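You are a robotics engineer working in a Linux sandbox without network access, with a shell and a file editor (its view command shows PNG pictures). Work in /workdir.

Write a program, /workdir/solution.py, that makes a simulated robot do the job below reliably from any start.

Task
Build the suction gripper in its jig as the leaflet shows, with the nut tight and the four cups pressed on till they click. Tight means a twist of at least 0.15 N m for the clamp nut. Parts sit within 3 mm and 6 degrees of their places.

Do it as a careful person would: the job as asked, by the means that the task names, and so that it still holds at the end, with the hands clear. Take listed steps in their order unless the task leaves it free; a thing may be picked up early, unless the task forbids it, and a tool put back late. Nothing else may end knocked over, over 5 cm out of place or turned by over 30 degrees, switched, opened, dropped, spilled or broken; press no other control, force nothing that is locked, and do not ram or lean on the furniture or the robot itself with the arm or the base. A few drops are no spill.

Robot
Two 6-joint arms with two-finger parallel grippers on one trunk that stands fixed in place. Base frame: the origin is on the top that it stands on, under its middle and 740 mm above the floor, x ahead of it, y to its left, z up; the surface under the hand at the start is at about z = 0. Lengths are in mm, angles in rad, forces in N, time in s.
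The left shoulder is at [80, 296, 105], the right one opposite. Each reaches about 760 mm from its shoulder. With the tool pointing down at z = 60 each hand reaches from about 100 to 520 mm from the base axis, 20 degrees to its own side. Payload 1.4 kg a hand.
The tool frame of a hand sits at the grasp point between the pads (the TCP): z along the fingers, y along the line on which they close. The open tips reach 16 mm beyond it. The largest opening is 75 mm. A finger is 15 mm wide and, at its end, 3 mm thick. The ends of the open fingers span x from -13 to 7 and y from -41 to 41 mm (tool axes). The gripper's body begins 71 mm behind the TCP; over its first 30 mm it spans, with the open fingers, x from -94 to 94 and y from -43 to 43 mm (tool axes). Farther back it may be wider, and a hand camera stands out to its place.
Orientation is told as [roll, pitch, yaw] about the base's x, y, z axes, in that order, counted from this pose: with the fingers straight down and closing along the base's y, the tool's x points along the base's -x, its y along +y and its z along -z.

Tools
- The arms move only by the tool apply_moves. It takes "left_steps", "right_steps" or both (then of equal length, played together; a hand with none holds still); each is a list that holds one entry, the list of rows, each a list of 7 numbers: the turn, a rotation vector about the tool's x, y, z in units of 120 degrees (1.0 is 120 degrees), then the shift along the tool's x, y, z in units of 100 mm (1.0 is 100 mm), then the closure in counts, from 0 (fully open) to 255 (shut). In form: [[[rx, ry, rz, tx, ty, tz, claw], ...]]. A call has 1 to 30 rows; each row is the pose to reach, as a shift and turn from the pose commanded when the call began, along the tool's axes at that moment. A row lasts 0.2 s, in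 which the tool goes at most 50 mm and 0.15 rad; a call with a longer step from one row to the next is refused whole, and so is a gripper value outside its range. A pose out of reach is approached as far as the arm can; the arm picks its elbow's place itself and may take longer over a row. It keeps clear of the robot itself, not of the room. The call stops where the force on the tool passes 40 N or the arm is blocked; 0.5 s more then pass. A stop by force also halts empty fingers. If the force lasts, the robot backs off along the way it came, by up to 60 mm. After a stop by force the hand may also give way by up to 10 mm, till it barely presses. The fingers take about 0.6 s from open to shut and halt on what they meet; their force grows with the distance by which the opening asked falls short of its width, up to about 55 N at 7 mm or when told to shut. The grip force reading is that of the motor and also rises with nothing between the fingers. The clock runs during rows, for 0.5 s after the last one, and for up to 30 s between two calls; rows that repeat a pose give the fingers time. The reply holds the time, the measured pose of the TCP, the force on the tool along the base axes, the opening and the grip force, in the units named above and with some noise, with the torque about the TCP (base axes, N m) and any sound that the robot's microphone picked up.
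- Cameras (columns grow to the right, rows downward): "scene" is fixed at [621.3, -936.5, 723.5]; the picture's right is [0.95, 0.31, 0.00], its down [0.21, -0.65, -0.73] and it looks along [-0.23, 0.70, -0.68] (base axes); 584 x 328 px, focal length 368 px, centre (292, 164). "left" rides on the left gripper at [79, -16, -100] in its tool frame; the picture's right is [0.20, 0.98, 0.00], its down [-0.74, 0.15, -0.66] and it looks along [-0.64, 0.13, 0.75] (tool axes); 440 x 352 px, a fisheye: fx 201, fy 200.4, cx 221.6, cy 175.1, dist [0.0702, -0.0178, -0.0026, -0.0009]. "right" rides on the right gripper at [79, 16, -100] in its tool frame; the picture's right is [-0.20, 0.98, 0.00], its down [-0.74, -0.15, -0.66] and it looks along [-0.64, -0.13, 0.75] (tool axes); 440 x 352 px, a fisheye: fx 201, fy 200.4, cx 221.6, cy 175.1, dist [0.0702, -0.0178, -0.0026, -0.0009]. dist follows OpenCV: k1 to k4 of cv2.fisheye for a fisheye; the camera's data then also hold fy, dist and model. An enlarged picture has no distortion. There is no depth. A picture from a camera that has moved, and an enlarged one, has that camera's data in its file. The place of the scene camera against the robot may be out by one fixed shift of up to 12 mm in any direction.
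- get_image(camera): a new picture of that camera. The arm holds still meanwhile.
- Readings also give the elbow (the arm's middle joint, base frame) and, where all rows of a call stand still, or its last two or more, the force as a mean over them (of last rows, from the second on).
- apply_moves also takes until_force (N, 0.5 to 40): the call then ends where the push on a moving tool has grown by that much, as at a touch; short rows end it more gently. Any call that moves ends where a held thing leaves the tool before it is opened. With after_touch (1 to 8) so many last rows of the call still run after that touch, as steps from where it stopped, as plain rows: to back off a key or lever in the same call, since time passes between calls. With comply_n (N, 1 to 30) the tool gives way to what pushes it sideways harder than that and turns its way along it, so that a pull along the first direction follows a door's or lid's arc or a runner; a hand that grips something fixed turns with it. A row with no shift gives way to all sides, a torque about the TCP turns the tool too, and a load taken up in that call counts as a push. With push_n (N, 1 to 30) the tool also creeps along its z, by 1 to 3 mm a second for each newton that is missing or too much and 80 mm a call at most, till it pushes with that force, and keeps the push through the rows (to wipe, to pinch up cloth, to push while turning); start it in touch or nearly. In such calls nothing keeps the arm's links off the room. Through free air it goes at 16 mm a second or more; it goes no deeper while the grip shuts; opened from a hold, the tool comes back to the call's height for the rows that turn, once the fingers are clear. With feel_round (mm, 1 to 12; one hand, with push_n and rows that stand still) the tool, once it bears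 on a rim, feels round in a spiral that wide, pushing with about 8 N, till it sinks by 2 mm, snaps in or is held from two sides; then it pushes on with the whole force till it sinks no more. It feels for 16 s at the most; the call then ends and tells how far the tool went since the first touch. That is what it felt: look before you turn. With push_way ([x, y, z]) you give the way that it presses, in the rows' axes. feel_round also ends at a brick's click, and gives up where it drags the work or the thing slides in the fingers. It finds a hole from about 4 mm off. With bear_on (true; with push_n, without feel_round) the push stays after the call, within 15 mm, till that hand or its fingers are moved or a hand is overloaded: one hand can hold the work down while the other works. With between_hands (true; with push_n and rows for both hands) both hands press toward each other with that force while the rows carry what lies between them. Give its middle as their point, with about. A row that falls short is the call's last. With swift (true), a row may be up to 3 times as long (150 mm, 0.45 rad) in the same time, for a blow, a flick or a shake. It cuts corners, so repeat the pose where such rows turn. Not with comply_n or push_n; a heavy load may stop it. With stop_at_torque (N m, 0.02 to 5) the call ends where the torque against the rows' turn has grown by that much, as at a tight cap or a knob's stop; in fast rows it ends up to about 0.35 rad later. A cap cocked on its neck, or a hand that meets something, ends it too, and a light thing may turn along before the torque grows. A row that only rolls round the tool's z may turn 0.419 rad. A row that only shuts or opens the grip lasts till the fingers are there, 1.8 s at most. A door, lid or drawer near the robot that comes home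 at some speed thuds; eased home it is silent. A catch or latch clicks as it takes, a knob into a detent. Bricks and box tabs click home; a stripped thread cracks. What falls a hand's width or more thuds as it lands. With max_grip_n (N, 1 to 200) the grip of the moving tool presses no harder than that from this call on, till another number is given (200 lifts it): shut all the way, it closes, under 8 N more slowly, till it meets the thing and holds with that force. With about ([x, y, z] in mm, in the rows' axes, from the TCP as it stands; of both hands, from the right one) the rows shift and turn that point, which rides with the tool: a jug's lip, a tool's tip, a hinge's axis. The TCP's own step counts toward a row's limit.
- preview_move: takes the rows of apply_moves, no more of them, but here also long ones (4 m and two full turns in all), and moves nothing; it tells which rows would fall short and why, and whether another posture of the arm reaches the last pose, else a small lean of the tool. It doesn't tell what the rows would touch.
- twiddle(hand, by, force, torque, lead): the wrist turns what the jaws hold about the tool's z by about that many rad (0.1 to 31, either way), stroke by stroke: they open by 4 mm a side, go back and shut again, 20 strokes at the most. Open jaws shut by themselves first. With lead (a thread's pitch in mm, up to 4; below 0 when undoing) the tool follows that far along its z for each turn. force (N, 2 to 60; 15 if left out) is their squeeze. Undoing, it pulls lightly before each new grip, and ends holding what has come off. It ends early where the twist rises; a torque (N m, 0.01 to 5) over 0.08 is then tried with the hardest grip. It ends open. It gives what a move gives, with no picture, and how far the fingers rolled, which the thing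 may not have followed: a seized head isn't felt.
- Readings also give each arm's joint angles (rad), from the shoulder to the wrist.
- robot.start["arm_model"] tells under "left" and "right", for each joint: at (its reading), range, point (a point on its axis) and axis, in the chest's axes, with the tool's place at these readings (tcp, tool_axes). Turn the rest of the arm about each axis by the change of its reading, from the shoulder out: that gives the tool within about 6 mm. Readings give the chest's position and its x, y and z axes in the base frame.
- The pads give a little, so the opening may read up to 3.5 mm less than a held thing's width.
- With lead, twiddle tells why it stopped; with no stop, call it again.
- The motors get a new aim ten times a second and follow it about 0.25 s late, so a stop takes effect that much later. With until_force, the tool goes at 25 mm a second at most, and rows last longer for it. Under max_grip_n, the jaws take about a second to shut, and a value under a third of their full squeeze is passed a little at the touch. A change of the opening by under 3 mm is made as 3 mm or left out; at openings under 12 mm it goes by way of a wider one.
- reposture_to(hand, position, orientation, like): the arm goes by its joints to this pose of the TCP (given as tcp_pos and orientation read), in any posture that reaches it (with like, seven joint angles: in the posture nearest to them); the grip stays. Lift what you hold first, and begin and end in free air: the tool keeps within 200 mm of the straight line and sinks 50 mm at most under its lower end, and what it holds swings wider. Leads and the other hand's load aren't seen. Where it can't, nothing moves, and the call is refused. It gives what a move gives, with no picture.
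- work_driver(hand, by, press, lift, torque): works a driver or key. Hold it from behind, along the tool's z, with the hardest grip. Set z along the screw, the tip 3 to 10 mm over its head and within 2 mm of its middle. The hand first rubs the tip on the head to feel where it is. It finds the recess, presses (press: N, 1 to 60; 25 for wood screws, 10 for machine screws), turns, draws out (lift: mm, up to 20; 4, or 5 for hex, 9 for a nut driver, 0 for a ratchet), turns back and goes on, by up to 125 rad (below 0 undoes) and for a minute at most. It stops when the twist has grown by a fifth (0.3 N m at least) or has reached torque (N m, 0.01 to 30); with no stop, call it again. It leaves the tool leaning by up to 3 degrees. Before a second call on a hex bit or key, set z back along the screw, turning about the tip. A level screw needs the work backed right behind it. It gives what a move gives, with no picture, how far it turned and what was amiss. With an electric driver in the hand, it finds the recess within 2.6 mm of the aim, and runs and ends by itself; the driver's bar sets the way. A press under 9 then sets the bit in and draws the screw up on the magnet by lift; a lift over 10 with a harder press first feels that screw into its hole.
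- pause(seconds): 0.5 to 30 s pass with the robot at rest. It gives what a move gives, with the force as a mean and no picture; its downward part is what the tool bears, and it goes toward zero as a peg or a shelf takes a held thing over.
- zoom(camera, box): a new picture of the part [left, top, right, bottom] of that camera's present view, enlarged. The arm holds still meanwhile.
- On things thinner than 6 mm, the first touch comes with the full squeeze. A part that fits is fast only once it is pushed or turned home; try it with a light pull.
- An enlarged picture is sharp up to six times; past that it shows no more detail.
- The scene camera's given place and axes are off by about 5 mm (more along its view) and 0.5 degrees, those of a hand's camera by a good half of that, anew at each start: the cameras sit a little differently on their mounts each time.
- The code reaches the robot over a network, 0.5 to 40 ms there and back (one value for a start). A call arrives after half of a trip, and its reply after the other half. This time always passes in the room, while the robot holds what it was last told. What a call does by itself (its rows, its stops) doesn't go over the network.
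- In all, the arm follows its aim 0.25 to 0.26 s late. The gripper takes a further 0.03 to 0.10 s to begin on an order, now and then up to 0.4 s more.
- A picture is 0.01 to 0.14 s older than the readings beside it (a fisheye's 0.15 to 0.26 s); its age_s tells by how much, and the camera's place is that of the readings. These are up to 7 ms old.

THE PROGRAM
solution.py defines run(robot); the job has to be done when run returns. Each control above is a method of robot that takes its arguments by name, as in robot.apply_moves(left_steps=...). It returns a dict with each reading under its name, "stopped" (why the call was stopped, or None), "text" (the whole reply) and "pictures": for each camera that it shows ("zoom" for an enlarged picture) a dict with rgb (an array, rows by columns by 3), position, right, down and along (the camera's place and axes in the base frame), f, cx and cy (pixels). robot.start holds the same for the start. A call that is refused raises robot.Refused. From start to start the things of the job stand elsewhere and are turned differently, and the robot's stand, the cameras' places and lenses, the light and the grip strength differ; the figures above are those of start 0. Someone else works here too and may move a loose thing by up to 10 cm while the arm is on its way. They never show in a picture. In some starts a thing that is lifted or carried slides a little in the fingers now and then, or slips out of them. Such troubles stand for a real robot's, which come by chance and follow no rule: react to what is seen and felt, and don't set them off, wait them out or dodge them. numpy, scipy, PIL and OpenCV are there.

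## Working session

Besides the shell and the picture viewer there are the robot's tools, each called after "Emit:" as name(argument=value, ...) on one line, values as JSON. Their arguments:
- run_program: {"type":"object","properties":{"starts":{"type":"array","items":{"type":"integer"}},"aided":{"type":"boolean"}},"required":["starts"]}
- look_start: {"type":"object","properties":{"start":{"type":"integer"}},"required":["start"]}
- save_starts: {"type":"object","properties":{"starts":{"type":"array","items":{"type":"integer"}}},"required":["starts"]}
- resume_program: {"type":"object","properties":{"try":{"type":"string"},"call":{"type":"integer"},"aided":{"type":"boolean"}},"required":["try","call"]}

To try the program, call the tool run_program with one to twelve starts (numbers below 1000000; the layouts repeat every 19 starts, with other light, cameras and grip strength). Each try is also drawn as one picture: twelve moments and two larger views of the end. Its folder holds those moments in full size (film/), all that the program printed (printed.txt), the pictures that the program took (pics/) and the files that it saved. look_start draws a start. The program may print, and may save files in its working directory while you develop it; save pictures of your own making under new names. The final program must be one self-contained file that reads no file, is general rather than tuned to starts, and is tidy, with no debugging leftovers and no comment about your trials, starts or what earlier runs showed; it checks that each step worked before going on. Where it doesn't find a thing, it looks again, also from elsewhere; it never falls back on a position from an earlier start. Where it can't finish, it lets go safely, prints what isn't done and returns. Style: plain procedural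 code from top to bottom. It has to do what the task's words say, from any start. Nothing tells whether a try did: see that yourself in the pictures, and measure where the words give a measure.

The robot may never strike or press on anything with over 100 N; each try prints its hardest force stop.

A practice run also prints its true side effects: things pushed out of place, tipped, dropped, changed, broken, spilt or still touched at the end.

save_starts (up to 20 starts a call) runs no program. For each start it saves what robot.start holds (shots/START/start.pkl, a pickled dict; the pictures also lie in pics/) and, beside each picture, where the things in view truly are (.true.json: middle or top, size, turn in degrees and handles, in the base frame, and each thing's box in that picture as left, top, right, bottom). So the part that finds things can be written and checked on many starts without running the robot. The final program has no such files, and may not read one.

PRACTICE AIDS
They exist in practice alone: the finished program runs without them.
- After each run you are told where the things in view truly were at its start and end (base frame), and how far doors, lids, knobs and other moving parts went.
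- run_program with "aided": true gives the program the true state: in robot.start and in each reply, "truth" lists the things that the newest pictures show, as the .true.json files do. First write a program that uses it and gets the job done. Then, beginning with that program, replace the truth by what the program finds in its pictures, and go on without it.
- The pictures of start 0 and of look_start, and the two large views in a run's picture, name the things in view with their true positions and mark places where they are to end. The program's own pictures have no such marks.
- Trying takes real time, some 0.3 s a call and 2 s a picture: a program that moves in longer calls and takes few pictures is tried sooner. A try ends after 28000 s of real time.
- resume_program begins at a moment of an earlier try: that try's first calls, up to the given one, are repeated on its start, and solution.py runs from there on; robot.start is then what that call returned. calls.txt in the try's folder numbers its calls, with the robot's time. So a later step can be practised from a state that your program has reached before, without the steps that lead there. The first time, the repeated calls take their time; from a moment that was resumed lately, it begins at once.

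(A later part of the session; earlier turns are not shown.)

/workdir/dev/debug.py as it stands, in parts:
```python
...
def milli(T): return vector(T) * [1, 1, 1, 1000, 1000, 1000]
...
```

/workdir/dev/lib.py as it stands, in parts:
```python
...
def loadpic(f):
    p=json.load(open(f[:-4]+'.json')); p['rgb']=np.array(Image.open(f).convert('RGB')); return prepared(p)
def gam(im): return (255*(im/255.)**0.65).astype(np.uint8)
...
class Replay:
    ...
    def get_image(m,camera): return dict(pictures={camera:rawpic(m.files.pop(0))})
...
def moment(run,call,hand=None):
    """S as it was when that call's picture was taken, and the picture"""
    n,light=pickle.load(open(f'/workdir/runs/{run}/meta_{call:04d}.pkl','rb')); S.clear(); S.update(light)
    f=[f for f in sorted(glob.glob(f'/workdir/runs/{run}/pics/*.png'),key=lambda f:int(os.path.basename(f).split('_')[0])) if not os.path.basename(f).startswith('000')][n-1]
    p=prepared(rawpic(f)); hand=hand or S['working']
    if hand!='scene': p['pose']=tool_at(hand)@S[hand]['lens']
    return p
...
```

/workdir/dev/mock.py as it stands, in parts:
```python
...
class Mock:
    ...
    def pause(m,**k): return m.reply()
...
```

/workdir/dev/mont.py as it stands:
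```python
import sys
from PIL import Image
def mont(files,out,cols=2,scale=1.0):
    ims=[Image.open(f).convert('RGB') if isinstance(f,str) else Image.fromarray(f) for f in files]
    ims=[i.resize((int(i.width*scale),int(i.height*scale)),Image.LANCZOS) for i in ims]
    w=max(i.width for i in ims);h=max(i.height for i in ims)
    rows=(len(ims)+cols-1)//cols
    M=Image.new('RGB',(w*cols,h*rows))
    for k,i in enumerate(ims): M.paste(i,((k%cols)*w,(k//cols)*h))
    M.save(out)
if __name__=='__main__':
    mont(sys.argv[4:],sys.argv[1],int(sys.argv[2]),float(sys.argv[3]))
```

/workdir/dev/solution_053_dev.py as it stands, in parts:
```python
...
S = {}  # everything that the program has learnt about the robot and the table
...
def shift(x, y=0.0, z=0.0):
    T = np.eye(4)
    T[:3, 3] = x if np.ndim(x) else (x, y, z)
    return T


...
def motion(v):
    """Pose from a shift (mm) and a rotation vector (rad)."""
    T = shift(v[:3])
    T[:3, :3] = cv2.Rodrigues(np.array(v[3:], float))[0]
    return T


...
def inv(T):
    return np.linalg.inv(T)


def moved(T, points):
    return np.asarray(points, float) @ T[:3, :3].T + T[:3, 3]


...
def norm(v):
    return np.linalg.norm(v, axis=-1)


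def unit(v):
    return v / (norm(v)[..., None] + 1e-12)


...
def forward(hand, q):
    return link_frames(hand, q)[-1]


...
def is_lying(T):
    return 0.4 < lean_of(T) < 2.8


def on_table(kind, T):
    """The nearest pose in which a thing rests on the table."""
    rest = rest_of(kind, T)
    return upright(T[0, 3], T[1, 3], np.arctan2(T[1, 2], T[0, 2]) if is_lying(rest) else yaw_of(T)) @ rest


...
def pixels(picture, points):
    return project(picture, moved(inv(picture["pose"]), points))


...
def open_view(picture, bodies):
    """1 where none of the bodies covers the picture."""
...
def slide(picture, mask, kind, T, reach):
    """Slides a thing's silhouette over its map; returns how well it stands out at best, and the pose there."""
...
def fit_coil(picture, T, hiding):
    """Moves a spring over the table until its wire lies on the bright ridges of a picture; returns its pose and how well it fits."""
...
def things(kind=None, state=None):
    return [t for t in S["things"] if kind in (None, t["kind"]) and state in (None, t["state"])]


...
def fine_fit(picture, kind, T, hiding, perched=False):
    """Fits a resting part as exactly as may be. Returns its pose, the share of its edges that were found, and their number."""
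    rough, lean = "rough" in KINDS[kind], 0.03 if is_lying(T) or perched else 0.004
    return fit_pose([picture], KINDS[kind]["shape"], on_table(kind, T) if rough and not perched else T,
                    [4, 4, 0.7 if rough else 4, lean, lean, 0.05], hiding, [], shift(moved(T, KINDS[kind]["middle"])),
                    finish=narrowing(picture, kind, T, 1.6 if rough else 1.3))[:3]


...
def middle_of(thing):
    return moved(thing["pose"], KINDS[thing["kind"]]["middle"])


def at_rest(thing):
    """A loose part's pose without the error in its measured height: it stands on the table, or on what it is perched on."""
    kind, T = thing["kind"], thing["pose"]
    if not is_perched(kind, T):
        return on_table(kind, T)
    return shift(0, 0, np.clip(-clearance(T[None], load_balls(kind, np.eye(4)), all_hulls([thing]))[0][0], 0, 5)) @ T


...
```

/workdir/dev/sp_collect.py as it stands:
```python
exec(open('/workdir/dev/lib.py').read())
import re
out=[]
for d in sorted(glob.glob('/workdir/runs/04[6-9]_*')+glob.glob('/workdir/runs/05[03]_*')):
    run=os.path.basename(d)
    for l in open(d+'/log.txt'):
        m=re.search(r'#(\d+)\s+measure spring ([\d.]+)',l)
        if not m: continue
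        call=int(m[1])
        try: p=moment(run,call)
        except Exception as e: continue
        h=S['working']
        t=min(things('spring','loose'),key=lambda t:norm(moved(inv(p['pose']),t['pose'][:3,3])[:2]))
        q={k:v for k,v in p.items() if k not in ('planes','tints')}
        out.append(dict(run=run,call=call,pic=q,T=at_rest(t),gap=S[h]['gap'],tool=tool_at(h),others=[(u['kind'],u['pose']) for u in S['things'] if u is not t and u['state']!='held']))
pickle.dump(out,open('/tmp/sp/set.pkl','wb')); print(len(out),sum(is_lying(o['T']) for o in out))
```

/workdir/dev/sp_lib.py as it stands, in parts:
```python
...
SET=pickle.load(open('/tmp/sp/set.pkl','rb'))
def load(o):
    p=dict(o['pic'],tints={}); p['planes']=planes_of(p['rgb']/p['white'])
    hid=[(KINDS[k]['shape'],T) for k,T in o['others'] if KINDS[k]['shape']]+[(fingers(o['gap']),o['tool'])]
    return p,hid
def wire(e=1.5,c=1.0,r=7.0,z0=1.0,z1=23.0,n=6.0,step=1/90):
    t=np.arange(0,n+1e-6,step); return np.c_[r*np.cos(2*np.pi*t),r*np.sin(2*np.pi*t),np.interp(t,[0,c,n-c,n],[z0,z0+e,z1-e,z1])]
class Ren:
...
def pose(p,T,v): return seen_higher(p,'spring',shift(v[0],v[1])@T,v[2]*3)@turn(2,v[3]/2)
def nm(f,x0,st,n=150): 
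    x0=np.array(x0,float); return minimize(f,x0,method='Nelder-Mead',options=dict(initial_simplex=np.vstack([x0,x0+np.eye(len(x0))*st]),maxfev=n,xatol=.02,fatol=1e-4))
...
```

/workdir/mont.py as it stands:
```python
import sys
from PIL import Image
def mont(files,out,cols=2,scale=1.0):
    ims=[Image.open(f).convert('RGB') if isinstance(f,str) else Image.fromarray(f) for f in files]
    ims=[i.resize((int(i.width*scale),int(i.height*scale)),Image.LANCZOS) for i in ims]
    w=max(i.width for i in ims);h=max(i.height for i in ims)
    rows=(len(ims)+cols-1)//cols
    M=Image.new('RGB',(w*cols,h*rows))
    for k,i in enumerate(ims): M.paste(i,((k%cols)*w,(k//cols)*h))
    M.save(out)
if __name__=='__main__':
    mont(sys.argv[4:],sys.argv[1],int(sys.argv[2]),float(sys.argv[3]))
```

View /tmp/m.png

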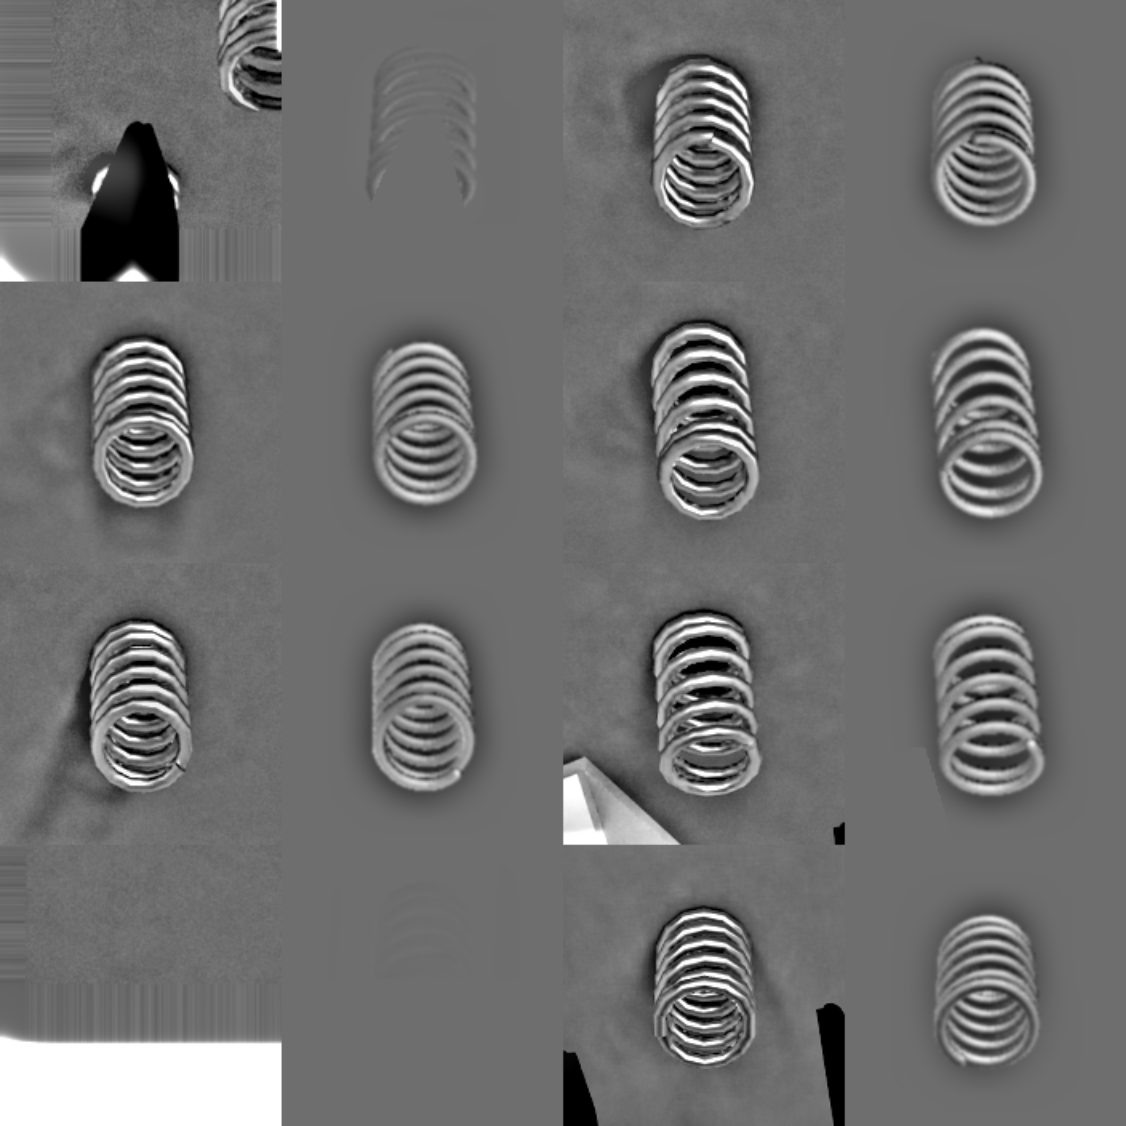

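```bash
cd /workdir && sed -i "s|key=lambda t:norm(moved(inv(p\['pose'\]),t\['pose'\]\[:3,3\])\[:2\]))|key=lambda t:norm(pixels(p,middle_of(t))-np.array(p['size'])/2))|" dev/sp_collect.py && python3 dev/sp_collect.py && cat > /tmp/t.py <<'E'
exec(open('/workdir/dev/sp_lib.py').read())
part=int(sys.argv[1]); OLD=COIL; NEW=wire(0.8,0.9,6.8,0.6,23.45,step=0.05); res={}
for i in range(part,len(SET),2):
    o=SET[i]
    if is_lying(o['T']): continue
    p,hid=load(o); r={}
    st,slid=slide(p,open_view(p,hid),'spring',o['T'],21); r['slid']=(slid,st)
    for name,C in (('old',OLD),('new',NEW)):
        COIL=C; T,sh=fit_coil(p,slid,hid); r[name]=(T,sh); F=fine_fit(p,'spring',T,hid); r[name+'f']=(on_table('spring',F[0]) if F[1]>0.6 else T,F[1])
    R=Ren(p,T,hid); W=wire(0.8,0.9,6.8,0.6,23.45); T=r['new'][0]
    f=lambda v:-R(moved(pose(p,T,[v[0],v[1],0,v[2]]),W),1.07)
    a=unit((T[:3,3]-p['pose'][:3,3])[:2])
    sts=sorted(([*(k*a),s] for k in np.arange(-5,5.1,1) for s in np.arange(0,12.5,1.57)),key=f)[:2]
    b=min((nm(f,s,0.4,35) for s in sts+[[0,0,0]]),key=lambda r:r.fun); r['true']=(pose(p,T,[b.x[0],b.x[1],0,b.x[2]]),-b.fun); r['a']=a; r['eye']=p['pose'][:3,3]
    res[i]=r
    pickle.dump(res,open(f'/tmp/sp/res{part}.pkl','wb'))
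E
export OMP_NUM_THREADS=1 OPENBLAS_NUM_THREADS=1; (timeout 560 python3 /tmp/t.py 0 & timeout 560 python3 /tmp/t.py 1; wait)
cat > /tmp/r.py <<'E'
import pickle,numpy as np
np.set_printoptions(precision=2,suppress=True,linewidth=200)
res={**pickle.load(open('/tmp/sp/res0.pkl','rb')),**pickle.load(open('/tmp/sp/res1.pkl','rb'))}; print(len(res),np.percentile([r['true'][1] for r in res.values()],[0,2,10,50]))
for n in ('slid','old','oldf','new','newf'):
    d=np.array([[(r[n][0]-r['true'][0])[:2,3]@v for v in (r['a'],r['a'][::-1]*[-1,1])] for r in res.values()]); e=np.hypot(*d.T)
    print(n,'bias',np.median(d,0),'pct',np.percentile(e,[50,90,98,100]),'>1.5:',(e>1.5).sum(),'>2.5:',(e>2.5).sum(),'share',np.percentile([r[n][1] for r in res.values()],[0,2,10,50]))
E
python3 /tmp/r.py
```

```text
374 5
285 [0.27 0.39 0.49 0.61]
slid bias [-2.7   2.13] pct [ 3.72  4.82  7.45 11.49] >1.5: 284 >2.5: 274 share [0.34 0.35 0.38 0.41]
old bias [0.17 0.26] pct [0.44 0.81 1.2  3.19] >1.5: 3 >2.5: 1 share [0.73 0.85 0.98 1.12]
oldf bias [0.49 0.06] pct [0.54 0.83 1.51 3.09] >1.5: 6 >2.5: 1 share [0.57 0.6  0.66 0.76]
new bias [0.15 0.19] pct [0.35 0.69 1.15 5.41] >1.5: 4 >2.5: 2 share [0.61 0.81 1.   1.21]
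newf bias [0.49 0.05] pct [0.52 0.77 1.32 5.41] >1.5: 4 >2.5: 2 share [0.43 0.59 0.66 0.76]
```

```bash
cd /workdir && sed -i 's/for i in range(part,len(SET),2):/res=pickle.load(open(f"\/tmp\/sp\/res{part}.pkl","rb"))\nfor i in range(part,len(SET),2):\n    if i in res: continue/' /tmp/t.py && export OMP_NUM_THREADS=1 OPENBLAS_NUM_THREADS=1; (timeout 560 python3 /tmp/t.py 0 & timeout 560 python3 /tmp/t.py 1; wait); python3 /tmp/r.py; cat > /tmp/r2.py <<'E'
exec(open('/workdir/dev/sp_lib.py').read())
res={**pickle.load(open('/tmp/sp/res0.pkl','rb')),**pickle.load(open('/tmp/sp/res1.pkl','rb'))}
for i,r in sorted(res.items()):
    e={n:round(float(norm((r[n][0]-r['true'][0])[:2,3])),1) for n in ('old','oldf','new','newf')}
    if max(e.values())>1.5: print(i,SET[i]['run'],SET[i]['call'],e,[round(float(r[n][1]),2) for n in ('old','new','true')])
rows=[]
for i in res:
    if i+1 in res and SET[i]['run']==SET[i+1]['run'] and SET[i+1]['call']-SET[i]['call']<7:
        a,b=res[i],res[i+1]; P=[moved(x['true'][0],[0,0,12]) for x in (a,b)]
        cot=[(p-x['eye'])[:2]/(x['eye']-p)[2] for p,x in zip(P,(a,b))]; u=unit(cot[1]); d=(P[1]-P[0])[:2]
        rows.append([i,(cot[1]-cot[0])@u,norm(cot[1]),d@u,d@(u[::-1]*[-1,1])])
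rows=np.array(rows)
for lo,hi in ((0,.15),(.15,.25),(.25,.4),(.4,1.5)):
    s=rows[(rows[:,1]>lo)&(rows[:,1]<=hi)]; print(lo,hi,len(s),'cot',s[:,2].mean().round(2),'along',s[:,3].mean().round(2),s[:,3].std().round(2),'across',s[:,4].mean().round(2),s[:,4].std().round(2))
for r in rows[np.abs(rows[:,3])>2]: print(SET[int(r[0])]['run'],SET[int(r[0])]['call'],r)
E
python3 /tmp/r2.py
```

```text
369 [0.2  0.38 0.49 0.61]
slid bias [-2.66  2.14] pct [ 3.71  4.99  7.21 11.49] >1.5: 368 >2.5: 356 share [0.33 0.35 0.38 0.41]
old bias [0.17 0.27] pct [0.46 0.81 1.2  4.82] >1.5: 4 >2.5: 2 share [0.53 0.82 0.97 1.12]
oldf bias [0.5  0.07] pct [0.55 0.89 1.48 5.1 ] >1.5: 7 >2.5: 2 share [0.57 0.61 0.65 0.76]
new bias [0.15 0.18] pct [0.36 0.71 1.17 5.41] >1.5: 5 >2.5: 3 share [0.6  0.79 0.99 1.21]
newf bias [0.49 0.06] pct [0.52 0.78 1.39 5.41] >1.5: 5 >2.5: 3 share [0.43 0.57 0.65 0.76]
47 046_start231 585 {'old': 2.1, 'oldf': 2.2, 'new': 0.9, 'newf': 1.5} [0.96, 0.92, 0.47]
53 046_start231 723 {'old': 1.1, 'oldf': 1.8, 'new': 0.5, 'newf': 0.8} [1.05, 0.97, 0.48]
121 048_start243 740 {'old': 1.4, 'oldf': 1.6, 'new': 0.6, 'newf': 1.0} [0.95, 0.85, 0.46]
174 048_start250 512 {'old': 3.2, 'oldf': 3.1, 'new': 2.0, 'newf': 1.9} [0.82, 0.79, 0.39]
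220 050_start255 468 {'old': 1.0, 'oldf': 1.0, 'new': 3.0, 'newf': 2.9} [0.73, 0.61, 0.27]
270 053_start268 620 {'old': 0.4, 'oldf': 0.6, 'new': 5.4, 'newf': 5.4} [0.9, 0.76, 0.37]
278 053_start269 481 {'old': 1.8, 'oldf': 2.3, 'new': 1.8, 'newf': 2.3} [0.89, 0.77, 0.39]
282 053_start269 613 {'old': 1.2, 'oldf': 2.1, 'new': 0.4, 'newf': 0.9} [0.99, 0.91, 0.48]
356 053_start281 765 {'old': 4.8, 'oldf': 5.1, 'new': 4.2, 'newf': 4.8} [0.53, 0.6, 0.2]
0 0.15 5 cot 0.64 along 0.89 0.69 across -0.31 0.8
0.15 0.25 51 cot 0.68 along 0.29 0.99 across 0.11 0.67
0.25 0.4 109 cot 0.87 along 0.37 0.67 across 0.13 0.69
0.4 1.5 17 cot 1.43 along 0.5 0.9 across 0.23 1.13
048_start242 510 [110.     0.21   0.83  -2.01   0.14]
048_start244 714 [126.     0.35   0.92   3.84   1.29]
053_start281 966 [362.     0.2    0.8   -2.4    0.55]
048_start249 536 [169.     0.21   0.82  -3.02  -0.23]
049_start233 175 [189.     0.34   0.93   3.1   -0.15]
053_start269 477 [277.     0.89   1.87   2.05   0.78]
053_start273 470 [319.     0.29   0.85   2.42   0.85]
053_start274 400 [321.    -0.49   0.56 -28.68  46.21]
```

```bash
cd /workdir && cat > /tmp/v.py <<'E'
exec(open('/workdir/dev/sp_lib.py').read())
res={**pickle.load(open('/tmp/sp/res0.pkl','rb')),**pickle.load(open('/tmp/sp/res1.pkl','rb'))}
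W=wire(0.8,0.9,6.8,0.6,23.45); ims=[]
for i in (355,356,277,278,174,220,270,127):
    o=SET[i]; p,hid=load(o); T=res[i]['true'][0]; R=Ren(p,T,hid); a=res[i]['a']
    P=lambda v:pose(p,T,v)@shift(0,0,12)@motion([0,0,0,v[4]/20,v[5]/20,0])@shift(0,0,-12)
    f=lambda v:-R(moved(P(v),W),1.07)
    sts=sorted(([*(k*a),z,s,0,0] for k in np.arange(-6,6.1,1) for z in (-1,0.5,2) for s in np.arange(0,12.5,1.57)),key=f)[:4]
    b=min((nm(f,s,0.5,120) for s in sts),key=lambda r:r.fun); b=nm(f,b.x,.3,150)
    print(o['run'],o['call'],round(res[i]['true'][1],2),round(-b.fun,2),'along',(b.x[:2]@a).round(1),'z',(3*b.x[2]).round(1),'axis',P(b.x)[:3,2],'a',a); ims.append(R(moved(P(b.x),W),1.07,show=True))
Image.fromarray(cv2.resize(np.vstack([np.hstack(ims[i:i+2]) for i in (0,2,4,6)]),None,fx=1.6,fy=1.6)).save('/tmp/m.png')
E
timeout 560 python3 /tmp/v.py
```

```text
053_start281 761 0.47 0.53 along -0.2 z 3.8 axis [-0.01 -0.    1.  ] a [0.26 0.97]
053_start281 765 0.2 0.38 along 5.2 z 9.3 axis [ 0.01 -0.02  1.  ] a [0.23 0.97]
053_start269 477 0.56 0.57 along -0.1 z -0.0 axis [ 0. -0.  1.] a [0.56 0.83]
053_start269 481 0.39 0.49 along 0.3 z 1.9 axis [-0.   -0.01  1.  ] a [0.52 0.85]
048_start250 512 0.39 0.45 along 0.7 z 1.6 axis [0. 0. 1.] a [0.52 0.85]
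050_start255 468 0.27 0.3 along 0.2 z 1.7 axis [ 0.01 -0.01  1.  ] a [-0.21  0.98]
053_start268 620 0.37 0.41 along 0.3 z 3.9 axis [-0.   -0.03  1.  ] a [0.07 1.  ]
048_start244 717 0.5 0.51 along 0.1 z 1.4 axis [ 0.   -0.01  1.  ] a [0.41 0.91]
```

View /tmp/m.png

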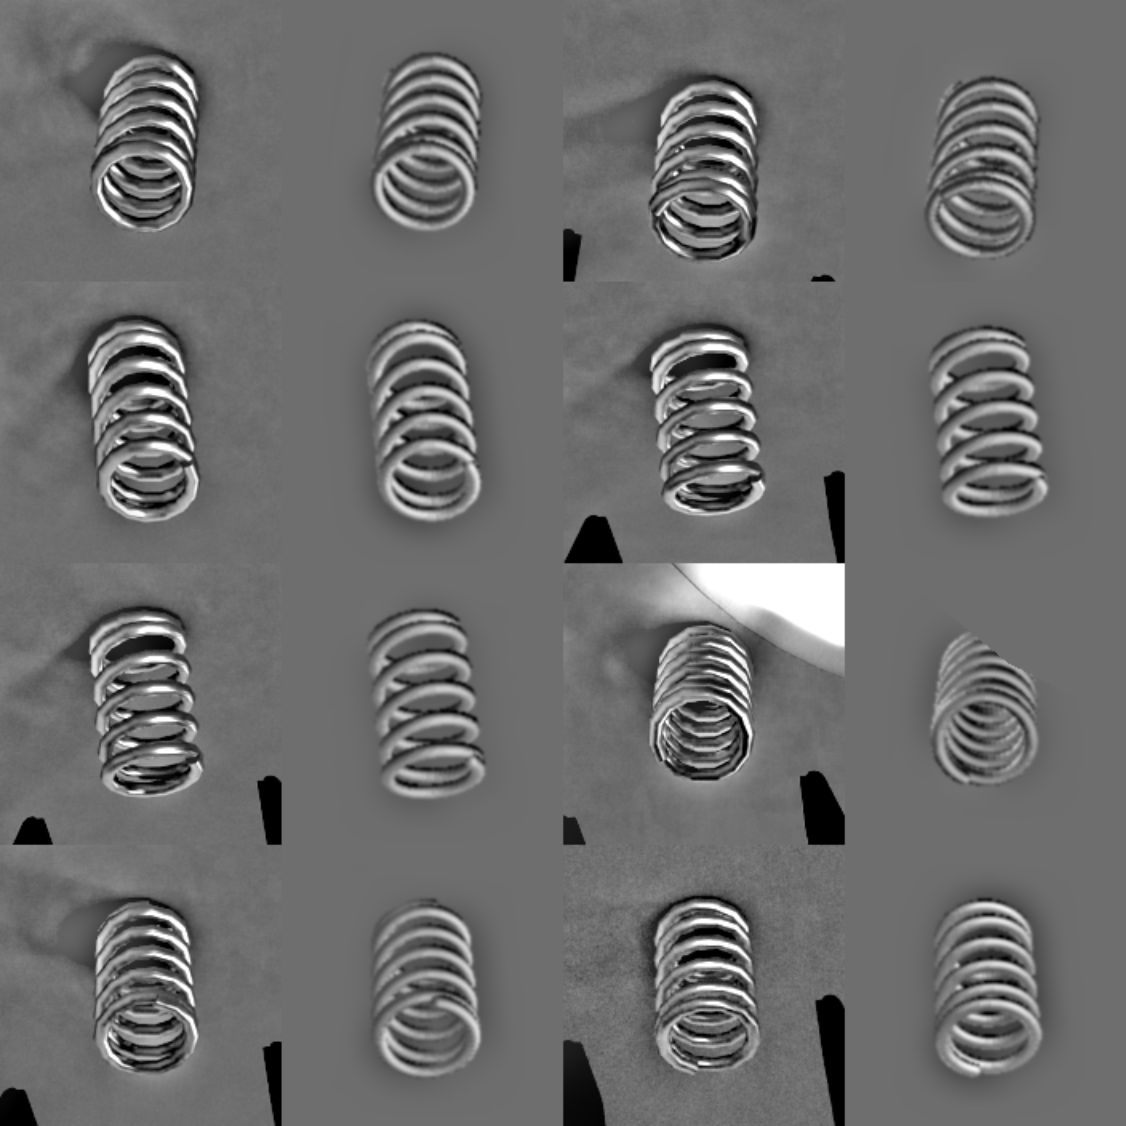

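```bash
cd /workdir && cat > /tmp/v.py <<'E'
exec(open('/workdir/dev/lib.py').read())
for run,calls in (('053_start281',(760,761,765,775)),('048_start244',(713,714,717)),('053_start273',(470,473)),('048_start249',(536,539)),('053_start268',(617,620))):
    for call in calls:
        try: p=moment(run,call)
        except Exception as e: print(call,'none'); continue
        h=S['working']; arm=S[h]
        print(run,call,'told-readings',milli(inv(forward(h,arm['q'])@arm['told lens'])@p['told']).round(1),'q-aim',(1000*(arm['q']-arm['aim'])).round(),'q',arm['q'],p['age_s'])
E
python3 /tmp/v.py; sed -n '712,718p' runs/048_start244/calls.txt;  sed -n '468,474p' runs/053_start273/calls.txt; sed -n '534,540p' runs/048_start249/calls.txt; cat dev/debug.py | head -70
```

```text
053_start281 760 told-readings [-0.1  1.1  1.3  0.  -0.7  0.3] q-aim [ 1. 22. 26. -6.  0. -2.] q [ 1.04  0.97  0.51  1.29 -0.05 -0.16] 0.178
053_start281 761 told-readings [-0.1  1.1  1.3 -0.  -0.8  0.3] q-aim [ 1. 22. 26. -6.  0. -2.] q [ 1.04  0.97  0.51  1.29 -0.05 -0.16] 0.176
053_start281 765 told-readings [-0.   2.2  1.1 -1.9 -1.2 -0.9] q-aim [  2.  -0.  -8. -11.   0.  -1.] q [ 1.03  1.03  0.56  1.23 -0.05 -0.16] 0.199
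053_start281 775 told-readings [-0.   0.5  0.1  0.5 -0.6  1.9] q-aim [-2. -5. -1.  6.  7. -2.] q [-0.35 -0.58  2.17  1.29 -0.12 -0.6 ] 0.19
048_start244 713 told-readings [-0.   0.1  0.4  0.4 -1.8 -1. ] q-aim [  5.  -7.  10.  -5. -11.  -6.] q [ 1.25  0.69  0.94  1.3  -0.02 -0.02] 0.22
048_start244 714 told-readings [-0.   0.1  0.4  0.3 -2.  -0.9] q-aim [  5.  -7.  10.  -5. -11.  -6.] q [ 1.25  0.69  0.94  1.3  -0.02 -0.02] 0.219
048_start244 717 told-readings [-0.3  0.4  0.   0.8 -1.3 -1.4] q-aim [-0.  3.  7.  4. -5. -4.] q [ 1.24  0.67  1.2   1.06 -0.01 -0.01] 0.243
053_start273 470 told-readings [-0.5  0.2 -0.9 -3.1  0.9  1.7] q-aim [  9.  13. -10.  -4.  -3.   2.] q [ 1.28  0.89  0.59  1.42 -0.01 -0.04] 0.204
053_start273 473 told-readings [-0.8 -0.5  0.  -1.   1.   1. ] q-aim [ -0.  14. -15.  16.  -3.   2.] q [ 1.27  0.81  0.97  1.14 -0.01 -0.03] 0.217
048_start249 536 told-readings [ 0.1  0.4 -1.1  2.6 -2.8 -1.7] q-aim [  9. -14.  -7. -13.  -1.  -2.] q [ 1.32  0.9   0.52  1.33 -0.01  0.15] 0.216
048_start249 539 told-readings [ 0.4  0.3  0.  -1.5 -1.3 -0.4] q-aim [-0. 13. -3.  3. -1. -3.] q [ 1.31  1.02  0.59  1.3  -0.01  0.15] 0.23
053_start268 617 told-readings [-0.8  0.2 -0.2  0.1 -0.8  0.5] q-aim [  9. -10.   9.  -4.  -2.   5.] q [ 1.55  0.41  1.35  1.12 -0.07 -0.12] 0.216
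053_start268 620 told-readings [-0.6  0.1 -0.2  0.5  0.4 -1.2] q-aim [ 0. -3. -3. 15. -0.  4.] q [ 1.53  0.43  1.55  0.92 -0.07 -0.12] 0.192
712 1422.4 s apply_moves
713 1422.4 s zoom
714 1423.2 s zoom
715 1424.8 s apply_moves
716 1426.5 s apply_moves
717 1426.5 s zoom
718 1428.0 s apply_moves
468 924.9 s apply_moves
469 924.9 s zoom
470 925.3 s zoom
471 926.9 s apply_moves
472 928.7 s apply_moves
473 928.7 s zoom
474 930.3 s apply_moves
534 1026.5 s apply_moves
535 1026.5 s zoom
536 1027.0 s zoom
537 1028.6 s apply_moves
538 1030.3 s apply_moves
539 1030.3 s zoom
540 1032.0 s apply_moves


np.set_printoptions(precision=2, suppress=True, linewidth=250)
import time, pickle
T0 = time.time()
def log(*a):
    with open("log.txt", "a") as f:
        print("%4.0f %4.0f #%d" % (time.time() - T0, S.get("t", 0), S.get("calls", 0)), *a, file=f)
def show(name, p, drawn, others=()):
    im = (255 * (np.clip(p["rgb"], 0, 255) / 255.) ** 0.65).astype(np.uint8)
    for i, (sh, T) in enumerate(drawn):
        pts, n, ch = outline(p, sh, T, list(others) + [b for j, b in enumerate(drawn) if j != i], 400, True)
        if not len(pts): continue
        uv = pixels(p, moved(T, pts)); off, st = matches(p, uv, n, None, 2.5)
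        for u, o, s in zip(uv, off, st):
            cv2.circle(im, tuple((u * 16).round().astype(int)), 13, (0, 255, 0) if abs(o) < 1.2 and s > 1.8 else (255, 0, 255), -1, cv2.LINE_AA, 4)
    cv2.putText(im, "#%d %s" % (S.get("calls", 0), name), (4, 14), 0, .5, (255, 255, 0))
    cv2.imwrite("v%04d_%s.jpg" % (S.get("calls", 0), name.replace(" ", "_")), im[..., ::-1])
def data(*a):
    with open("data.pkl", "ab") as f: pickle.dump((S.get("calls", 0),) + a, f)
def milli(T): return vector(T) * [1, 1, 1, 1000, 1000, 1000]
def resume(robot, file):
    S.update(pickle.load(open(file, "rb"))); S["robot"] = Counted(robot)
def checkpoint(name):
    bare = lambda p: {k: v for k, v in p.items() if k not in ("rgb", "balanced", "planes", "tints")}
    keep = {k: (dict(v, fisheye=bare(v["fisheye"])) if k in HANDS else bare(v) if k == "scene" else v) for k, v in S.items() if k != "robot"}
    pickle.dump(keep, open("state_%04d.pkl" % S.get("calls", 0), "wb"))
    log("checkpoint", name)
class Counted:
    def __init__(self, robot): self.robot = robot; self.start = robot.start; self.Refused = robot.Refused
    def __getattr__(self, name):
        def call(**k):
            r = getattr(self.robot, name)(**k)
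            S["calls"] = S.get("calls", 0) + 1
            if r.get("truth"): S["truth"] = r["truth"]
            if name in ("zoom", "get_image"):
                self.n = self.__dict__.get("n", 0) + 1
                light = {k: ({a: (b if a != "sightings" else [{c: d for c, d in s.items() if c != "picture"} for s in b]) for a, b in v.items() if a != "fisheye"} if k in HANDS else v) for k, v in S.items() if k not in ("robot", "scene", "heard", "overview")}
                pickle.dump((self.n, light), open("meta_%04d.pkl" % S["calls"], "wb"))
            return r
        return call
class Stop(Exception): pass
```

```bash
cd /workdir && cat dev/t_r.py; python3 - <<'E'
exec(open('/workdir/dev/lib.py').read())
p=moment('053_start281',765); print({k:v for k,v in p.items() if k not in('rgb','planes','tints','pose','told')})
E
cat > solution.py <<'E'
import numpy as np
def run(robot):
    print(robot.start["left_joint angles"], robot.start["left_tcp_pos"])
    for k in range(3):
        r = robot.get_image(camera="left"); p = r["pictures"]["left"]
        print(sorted(r), p["position"], p["age_s"])
        r = robot.pause(seconds=0.5)
        print(r["left_joint angles"], r["left_tcp_pos"])
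E
```

```text
def run(robot):
    resume(robot, STATE)
    for hand in HANDS:
        if S[hand]["load"]:
            kind, seat = seats()[len(things(state="built"))]
            if not fit_in(hand, seat) and S[hand]["load"]: unload(hand)
    undone = build()
    withdraw()
    print(undone)
{'position': [303.0, 650.4, 125.5], 'right': [-0.9822, 0.1765, -0.0645], 'down': [0.0346, 0.5076, 0.8609], 'along': [0.1847, 0.8433, -0.5047], 'f': 995.8, 'cx': 225.6, 'cy': 485.2, 'age_s': 0.199, 'white': array([0.97, 0.99, 1.03], dtype=float32), 'size': (440, 440)}
```

Emit:
resume_program(try="053_start281", call=764)

```text
start 281: the program ran to its end; ended at 1605 s after 6 calls; force stops 0; side effects: none; picture: runs/054_start281/film.png
truly, at the start (base frame, mm): square hub middle [431.0, 250.0, 35.0], turned -111.0 degrees; long arm middle [408.0, 441.0, 8.0], turned -87.0 degrees; short arm middle [399.0, 114.0, 11.0], turned -171.0 degrees; vacuum ejector middle [396.0, -171.0, 11.0], turned 150.0 degrees; cup stem middle [136.0, 369.0, 36.0], turned -175.0 degrees; coil spring middle [456.0, 526.0, 12.0], turned -17.0 degrees; cup stem middle [201.0, 753.0, 36.0], turned 127.0 degrees; coil spring middle [332.0, 723.0, 12.0], turned -27.0 degrees; cup stem middle [191.0, 571.0, 36.0], turned -20.0 degrees; coil spring middle [269.0, 592.0, 12.0], turned 180.0 degrees; cup stem middle [286.0, 641.0, 36.0], turned -24.0 degrees; coil spring middle [351.0, 448.0, 12.0], turned -10.0 degrees; clamp nut middle [165.0, -117.0, 9.0], turned 162.0 degrees; suction cup middle [69.0, 142.0, 16.0], turned 114.0 degrees; suction cup middle [253.0, -21.0, 16.0], turned -146.0 degrees; suction cup middle [233.0, -201.0, 16.0], turned -84.0 degrees
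truly, at the end (base frame, mm): long arm middle [265.0, 250.0, 40.0], turned -90.0 degrees; coil spring middle [264.0, 345.0, 60.0], turned -24.0 degrees; cup stem middle [265.0, 345.0, 46.0], turned 86.0 degrees; coil spring middle [332.0, 723.0, 12.0], turned -27.0 degrees; coil spring middle [265.0, 155.0, 60.0], turned 81.0 degrees; suction cup middle [69.0, 142.0, 16.0], turned 114.0 degrees; suction cup middle [253.0, -21.0, 16.0], turned -146.0 degrees; suction cup middle [233.0, -201.0, 16.0], turned -84.0 degrees; suction cup middle [286.0, -101.0, 16.0], turned 155.0 degrees
[-1.033, 1.028, 0.0, 0.557, 1.232, 1.625, 0.157] [327.9, 753.9, 55.9]
['pictures', 'stopped', 'taken', 'text'] [303.1 650.1 125.1] 0.189
[-1.033, 1.03, 0.0, 0.55, 1.244, 1.625, 0.157] [327.3, 752.8, 57.4]
['pictures', 'stopped', 'taken', 'text'] [302.3 649.1 126.3] 0.194
[-1.033, 1.03, 0.0, 0.55, 1.244, 1.625, 0.157] [327.3, 752.8, 57.4]
['pictures', 'stopped', 'taken', 'text'] [302.4 649.1 126.3] 0.182
[-1.033, 1.03, 0.0, 0.548, 1.244, 1.625, 0.157] [327.4, 752.8, 57.5]
```

```bash
cd /workdir && ls runs/054_start281/pics; python3 - <<'E'
exec(open('/workdir/dev/lib.py').read())
z=moment('053_start281',765); 
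t=min(things('spring','loose'),key=lambda t:norm(pixels(z,middle_of(t))-220))
lens=inv(z['told'])@z['pose']
fs=sorted(glob.glob('/workdir/runs/054_start281/pics/*left.png')); ims=[]
for f in fs:
    p=loadpic(f); p['pose']=p['told']@lens; uv=pixels(p,middle_of(t)); o=np.int32(uv)-40
    im=cv2.resize(gam(p['rgb'][o[1]:o[1]+80,o[0]:o[0]+80]),(320,320),interpolation=cv2.INTER_CUBIC)
    c=(pixels(p,moved(at_rest(t),COIL))-o+.5)*4-.5; cv2.polylines(im,[np.int32(c)],False,(255,0,255),1); ims.append(im)
Image.fromarray(np.hstack(ims)).save('/tmp/m.png')
E
```

```text
826_left.json
826_left.png
828_left.json
828_left.png
831_left.json
831_left.png
```

View /tmp/m.png

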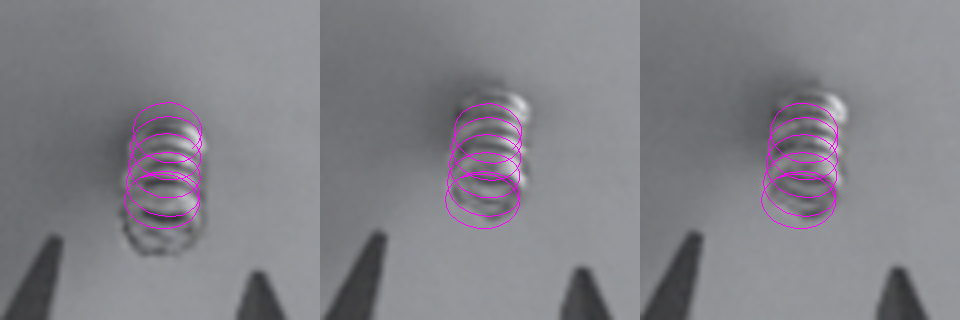

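```bash
cd /workdir && for r in 046_start231 046_start237 048_start243; do echo == $r; grep -v "relocate\|checkpoint" runs/$r/log.txt | grep -B32 -m1 "RETRY spring" | grep "plan\|second\|closed\|SLID\|sunk\|down\|RETRY" | sed 's/  */ /g; s/\[ /[/g; s/^ //' | cut -d' ' -f3- | cut -c1-110; grep -c "RETRY spring" runs/$r/log.txt; done; echo; for r in $(grep -l "RETRY \(hub\|stem\|long\|short\)" runs/04[6-9]_*/log.txt runs/05[03]_*/log.txt); do echo == $r $(grep -c RETRY $r);  grep -v "relocate\|checkpoint" $r | grep -B36 -m1 "RETRY \(hub\|stem\|long\|short\)" | grep "plan\|second\|SLID\|sunk\|RETRY" | sed 's/  */ /g; s/\[ /[/g; s/^ //' | cut -d' ' -f3- | cut -c1-90; done
```

```text
== 046_start231
#573 sunk [-0.91 0.55 26.33 13.83 16.43 4.34] [-2. -1. 0.8]
#574 down [0.12 -0.1 -1.31 3.04 -0.93 0.21] [0. -0.2 1.4]
#578 plan spring [287.4 242.56] right cost 4.1 tilt 35 to None
#585 second [-0.48 3.22 0.17 0. ]
#589 closed 14.7 [-1.09 0.75 -0.98 -0.88 -4.34 -2.4 ] [-1.13 -0.01 -0.95 -0.82 -4.46 -1.18]
#592 SLID spring 0.67 0.88 [-0.03 -0.16 0.96 -0.3 0.48 -0.01]
#603 sunk [-0.17 0.42 31.4 6.03 4.72 5.32] [-3.1 -3. -0.2]
#606 RETRY spring
5
== 046_start237
#548 plan spring [196.11 -93.48] right cost 2.0 tilt 12 to None
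#554 second [-0.18 -0.88 0.2 0. ]
#558 closed 14.4 [1.01 0.52 0.65 -2.63 2.47 -1.71] [1.04 -0. 0.74 -0.48 2.55 -2.26]
#570 SLID spring 0.46 0.62 [0.06 0.08 6.37 -0.12 -0.33 -0.01]
#571 sunk [-1.03 0.8 28.39 21.23 3.87 -1.11] [-7.1 -2.9 -3.5]
#572 down [-0.12 0.89 5.63 -5.4 -6.87 0.3 ] [2.8 1. 5.1]
#575 RETRY spring
2
== 048_start243
#734 plan spring [344.46 719.76] left cost 3.0 tilt 12 to None
#740 second [0.35 2.23 -0.02 0. ]
#744 closed 14.6 [-0.86 -0.45 1.28 -1. -0.6 2.84] [-0.66 0.01 1.31 0.74 -0.36 3.47]
#760 SLID spring 0.64 0.86 [0.02 0.12 0.34 -0.48 -2.01 0.02]
#767 sunk [0.51 -0.97 30.46 13.08 17.48 -3.41] [-1.5 1.5 1.9]
#770 RETRY spring
1

== runs/046_start226/log.txt 1
#92 plan hub [220.47 -35.53] right cost 0.2 tilt 12 to None
#112 sunk [-1.4 -0.08 11.2 2.99 0.99 -1.01] [-5.1 -2.3 1.1]
#115 RETRY hub
== runs/046_start227/log.txt 1
#135 sunk [-0.66 0.03 10.77 0.39 5.77 0.07] [-2.3 -1. 0.4]
#141 plan stem [381.01 -21.62] right cost 0.2 tilt 12 to None
#161 sunk [0.02 -0.18 11.05 -5. 0.26 -1.44] [-1. 0.3 2.4]
#164 RETRY stem
== runs/046_start231/log.txt 9
#276 sunk [0.58 -0.18 5.92 -26.23 0.93 2.82] [1.7 0.9 0. ]
#281 plan long arm [488.4 -7.91] right cost 4.6 tilt 12 to None
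#287 second [1.3 4.08 -0.78 0. ]
#315 sunk [-1.16 -0.46 46.96 11.6 4.04 -4.83] [-2.8 0.2 0.9]
#318 RETRY long arm
== runs/048_start243/log.txt 3
#163 plan stem [146.15 365.32] left cost 15.2 tilt 12 to [260.48 432.07]
#176 SLID stem 0.7 0.94 [0.81 0.1 0.35 4.94 -14.27 0.04]
#181 plan stem [260.97 433.51] left cost 0.2 tilt 12 to None
#213 sunk [-0.25 -2.23 10.59 -4.7 0.51 -1.19] [-4. 0. 1.5]
#216 RETRY stem
== runs/048_start244/log.txt 1
#145 plan hub [189.09 -20.72] right cost 0.8 tilt 12 to None
#156 plan hub [188.15 -20.97] right cost 1.5 tilt 12 to None
#183 sunk [-1.41 -1.01 10.58 -12.14 1.21 -1.18] [-3.5 -2. 1.2]
#186 RETRY hub
== runs/048_start245/log.txt 1
#323 plan short arm [357.54 -444.05] right cost 2.3 tilt 12 to None
#329 second [0.95 -0.98 -0.01 0. ]
#337 plan short arm [357.84 -445.93] right cost 4.0 tilt 12 to None
#343 second [0.68 -1.04 -0.37 0. ]
#365 sunk [0.7 0.8 42.43 22.34 -11.76 -1.05] [0.4 -0.2 0.1]
#370 RETRY short arm
== runs/049_start227/log.txt 1
#73 plan hub [218.19 63.8 ] right cost 0.2 tilt 12 to None
#100 sunk [-0.12 -0.41 11.39 -4.6 0.63 -5.01] [1.9 0. 4.1]
#103 RETRY hub
== runs/050_start252/log.txt 1
#266 sunk [-0.85 -1.17 40.58 -23.63 15.13 1.41] [-0.6 -0.8 -1.1]
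#271 plan short arm [592.15 -241.66] right cost 3.4 tilt 12 to None
#278 second [-0.17 0.07 0.32 0. ]
#298 sunk [0.81 1.58 40.7 25.45 -14.88 -2.49] [1.1 0.1 -0.3]
#303 RETRY short arm
== runs/050_start254/log.txt 1
#256 sunk [-0.19 -0.96 41.1 -22.58 11.75 -0.56] [-0.4 -1.2 -1.3]
#261 plan short arm [578.33 -198.31] right cost 3.2 tilt 12 to None
#267 second [-1.66 -0.18 0.42 0. ]
#276 SLID short arm 0.35 0.89 [1.72 -0.14 0.44 -2.07 -6.14 -6.83]
#281 sunk [0.39 0.84 42.03 21.24 -11.29 5.21] [-0.1 0.1 -0.3]
#286 RETRY short arm
== runs/053_start268/log.txt 5
#79 plan hub [142.03 32.87] right cost 0.2 tilt 12 to None
#99 sunk [-0.19 0.04 11.31 -1.67 -3.25 -0.53] [-3.6 -1.4 1.9]
#102 RETRY hub
== runs/053_start281/log.txt 6
#425 plan short arm [405.66 118.3 ] left cost 3.4 tilt 12 to None
#431 second [0.54 0.23 0.13 0. ]
#441 SLID short arm 0.6 0.84 [-0.18 -0. 0.08 0.65 -22.41 1.84]
#447 SLID short arm 0.52 0.96 [1.52 0.11 0.08 8.08 -28.56 0.51]
#460 sunk [0.16 1.19 44.79 12.63 -7.08 -5.93] [-1.1 0.1 -1.1]
#465 RETRY short arm
```

```bash
cd /workdir && cat > /tmp/t2.py <<'E'
exec(open('/workdir/dev/sp_lib.py').read())
res={**pickle.load(open('/tmp/sp/res0.pkl','rb')),**pickle.load(open('/tmp/sp/res1.pkl','rb'))}
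V={'old':COIL,'new':wire(0.8,0.9,6.8,0.6,23.45,step=0.05),'r7':wire(0.8,0.9,7,0.6,23.45,step=0.05),'flat':wire(0.3,0.8,7,1,23,step=0.05),'up':wire(0.8,0.9,7,0.9,23.7,step=0.05),'sh':wire(0.8,0.9,6.9,1,23,step=0.05),'shup':wire(0.8,0.9,6.9,1.2,23.4,step=0.05),'dn':wire(0.8,0.9,6.9,0.4,23.1,step=0.05)}
names=list(V)[int(sys.argv[1])::2]; E={n:[] for n in names}; ids=[i for i in sorted(res) if i!=356]
for i in ids:
    p,hid=load(SET[i]); r=res[i]
    for n in names:
        COIL=V[n]; T,sh=fit_coil(p,r['slid'][0],hid); d=(T-r['true'][0])[:2,3]; E[n].append([d@r['a'],norm(d),sh])
for n in names:
    e=np.array(E[n]); print(n,'bias %.2f'%np.median(e[:,0]),np.percentile(e[:,1],[50,90,98]),'share',np.percentile(e[:,2],[0,2,50]),[(ids[k],round(float(e[k,0]),1)) for k in np.flatnonzero(e[:,1]>1.5)])
E
export OMP_NUM_THREADS=1 OPENBLAS_NUM_THREADS=1; (timeout 560 python3 /tmp/t2.py 0 & timeout 560 python3 /tmp/t2.py 1; wait); grep -n "def peek" -A16 src/50_survey.py; grep -n "def measure" -A30 src/70_handle.py; grep -n "def approach" -A32 src/70_handle.py
```

```text
old bias 0.17 [0.46 0.81 1.19] share [0.69 0.83 1.12] [(47, 2.0), (174, 3.1), (278, 1.8)]
r7 bias 0.25 [0.45 0.81 1.17] share [0.68 0.85 1.2 ] [(174, 2.0), (176, -11.3), (278, 1.8)]
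up bias 0.07 [0.41 0.72 0.96] share [0.69 0.87 1.19] [(176, -11.3), (352, 1.0)]
shup bias -0.02 [0.37 0.66 1.09] share [0.37 0.8  1.21] [(47, -1.9), (174, 2.0), (220, -3.0), (278, 10.4)]
new bias 0.15 [0.36 0.7  1.16] share [0.61 0.8  1.21] [(174, 2.0), (220, -3.0), (270, -5.4), (278, 1.8)]
flat bias 0.25 [0.41 0.77 1.15] share [0.62 0.8  1.2 ] [(47, 2.0), (174, 2.0), (176, -11.3), (278, 2.8)]
sh bias 0.24 [0.39 0.76 1.17] share [0.32 0.71 1.19] [(174, 11.5), (220, -3.5), (278, 10.4), (282, 9.8)]
dn bias 0.37 [0.49 0.91 1.29] share [0.63 0.81 1.22] [(47, 3.0), (174, 3.0), (176, -11.3), (278, 1.8), (318, 1.5)]
41:def peek(camera, points, margin=10.0):
42-    """An enlarged picture that takes in the points and so many mm round them."""
43-    lens = S["scene"] if camera == "scene" else S[camera]["fisheye"]
44-    pose = S["scene error"] @ lens["told"] if camera == "scene" else tool_at(camera) @ S[camera]["lens"]
45-    local = moved(inv(pose), np.reshape(points, (-1, 3)))
46-    uv, extra = project(lens, local), (margin * lens["f"] / norm(local))[:, None]
47-    limit = np.array(lens["size"])
48-    low, high = np.clip((uv - extra).min(0), 0, limit), np.clip((uv + extra).max(0), 0, limit)
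49-    side = np.clip((high - low).max(), 60, 300)
50-    corner = np.clip((low + high - side) / 2, 0, limit - side)
51-    reply = S["robot"].zoom(camera=camera, box=[int(v) for v in (*corner, *(corner + side))])
52-    return prepared(reply["pictures"]["zoom"], pose)
53-
54-
55-def scene_picture():
56-    """The scene camera's view of the table at four times its size, pieced together."""
57-    whole = prepared(S["robot"].get_image(camera="scene")["pictures"]["scene"])
75:def measure(hand, thing):
76-    """Takes a close-up of a loose part; returns whether it shows.
77-
78-    Its size in the picture tells how far off it is, and so how high over the table the arm truly is.
79-    """
80-    arm, kind = S[hand], thing["kind"]
81-    picture, hiding = peek(hand, corners_of(kind, thing["pose"]), 16), bodies(hand, but=[thing])
82-    if thing["strayed"]:
83-        share, T = refit_strayed(picture, kind, thing["pose"], hiding, [thing])
84-        if share > 0.6:
85-            thing["pose"] = T if is_lying(T) else nearest_twin(kind, T, thing["pose"])
86-    if not relocate(hand, picture, thing, 21, 30):
87-        return False
88-    thing["strayed"], perched = False, is_perched(kind, thing["pose"])
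89-    T, share, _ = fine_fit(picture, kind, thing["pose"], hiding, perched)
90-    log("   measure", kind, round(float(share), 2), T[:3, 3] - thing["pose"][:3, 3], "z", round(T[2, 3], 2), round(np.degrees(lean_of(T))))  # dev
91-    show("measure " + kind, picture, [(KINDS[kind]["shape"], T)], bodies(hand, but=[thing]))  # dev
92-    if share > 0.6:
93-        seen = inv(picture["pose"]) @ T
94-        if "rough" not in KINDS[kind] and lean_of(T) < 0.1 and not perched:
95-            arm["levels"].append([*arm["q"], *seen[:3, 3]])
96-            learn_errors(hand)
97-        seen_at(thing, tool_at(hand) @ arm["lens"] @ seen)
98-    return True
99-
100-
101-def holding(hand):
102-    arm = S[hand]
103-    about = arm["load"] and GRIPS[arm["load"]["kind"]]
104-    return bool(about) and -5 - about.get("give", 0) < arm["gap"] + 1.5 - about["width"] < 5
105-
127:def approach(hand, thing, grasp, gap):
128-    """Holds the hand over a loose part and measures that, from high up and again from just over it.
129-
130-    Returns whether the tool can go to grasp, in the part's axes.
131-    """
132-    T, S["handled"] = thing["pose"] @ grasp, True
133-    high = 108 - T[2, 3]
134-    low = corners_of(thing["kind"], thing["pose"])[:, 2].max() + 10 - clearance(T[None], gripper_balls(hand, gap), [])[1][0]
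135-    if not go_to(hand, angles_for(hand, above(hand, T, high, gap)), gap):
136-        return False
137-    if not (review(hand, thing) and measure(hand, thing)):
138-        forget(thing)
139-        return False
140-    if not still_fits(hand, thing, grasp, gap, T):
141-        return False
142-    T = thing["pose"] @ grasp
143-    glide(hand, above(hand, T, high, gap))
144-    if low < high - 15 and len(thing["failures"]) < 3:
145-        glide(hand, above(hand, T, low, gap))
146-        if not (measure(hand, thing) and still_fits(hand, thing, grasp, gap, T)):
147-            log("SECOND LOOK FAILED", thing["kind"])  # dev
148-            rise(hand, high - low)
149-            return False
150-        log("   second", thing["pose"] @ grasp[:, 3] - T[:, 3])  # dev
151-        if norm(thing["pose"] @ grasp[:, 3] - T[:, 3]) > 4:
152-            glide(hand, above(hand, thing["pose"] @ grasp, low, gap))
153-    return True
154-
155-
156-def grab(hand, thing, grasp):
157-    """Comes down on a part, shuts the fingers and lifts it. Returns whether it is held."""
158-    arm, kind, T = S[hand], thing["kind"], thing["pose"] @ grasp
159-    glide(hand, above(hand, T, 10, wide_gap(kind)))
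```

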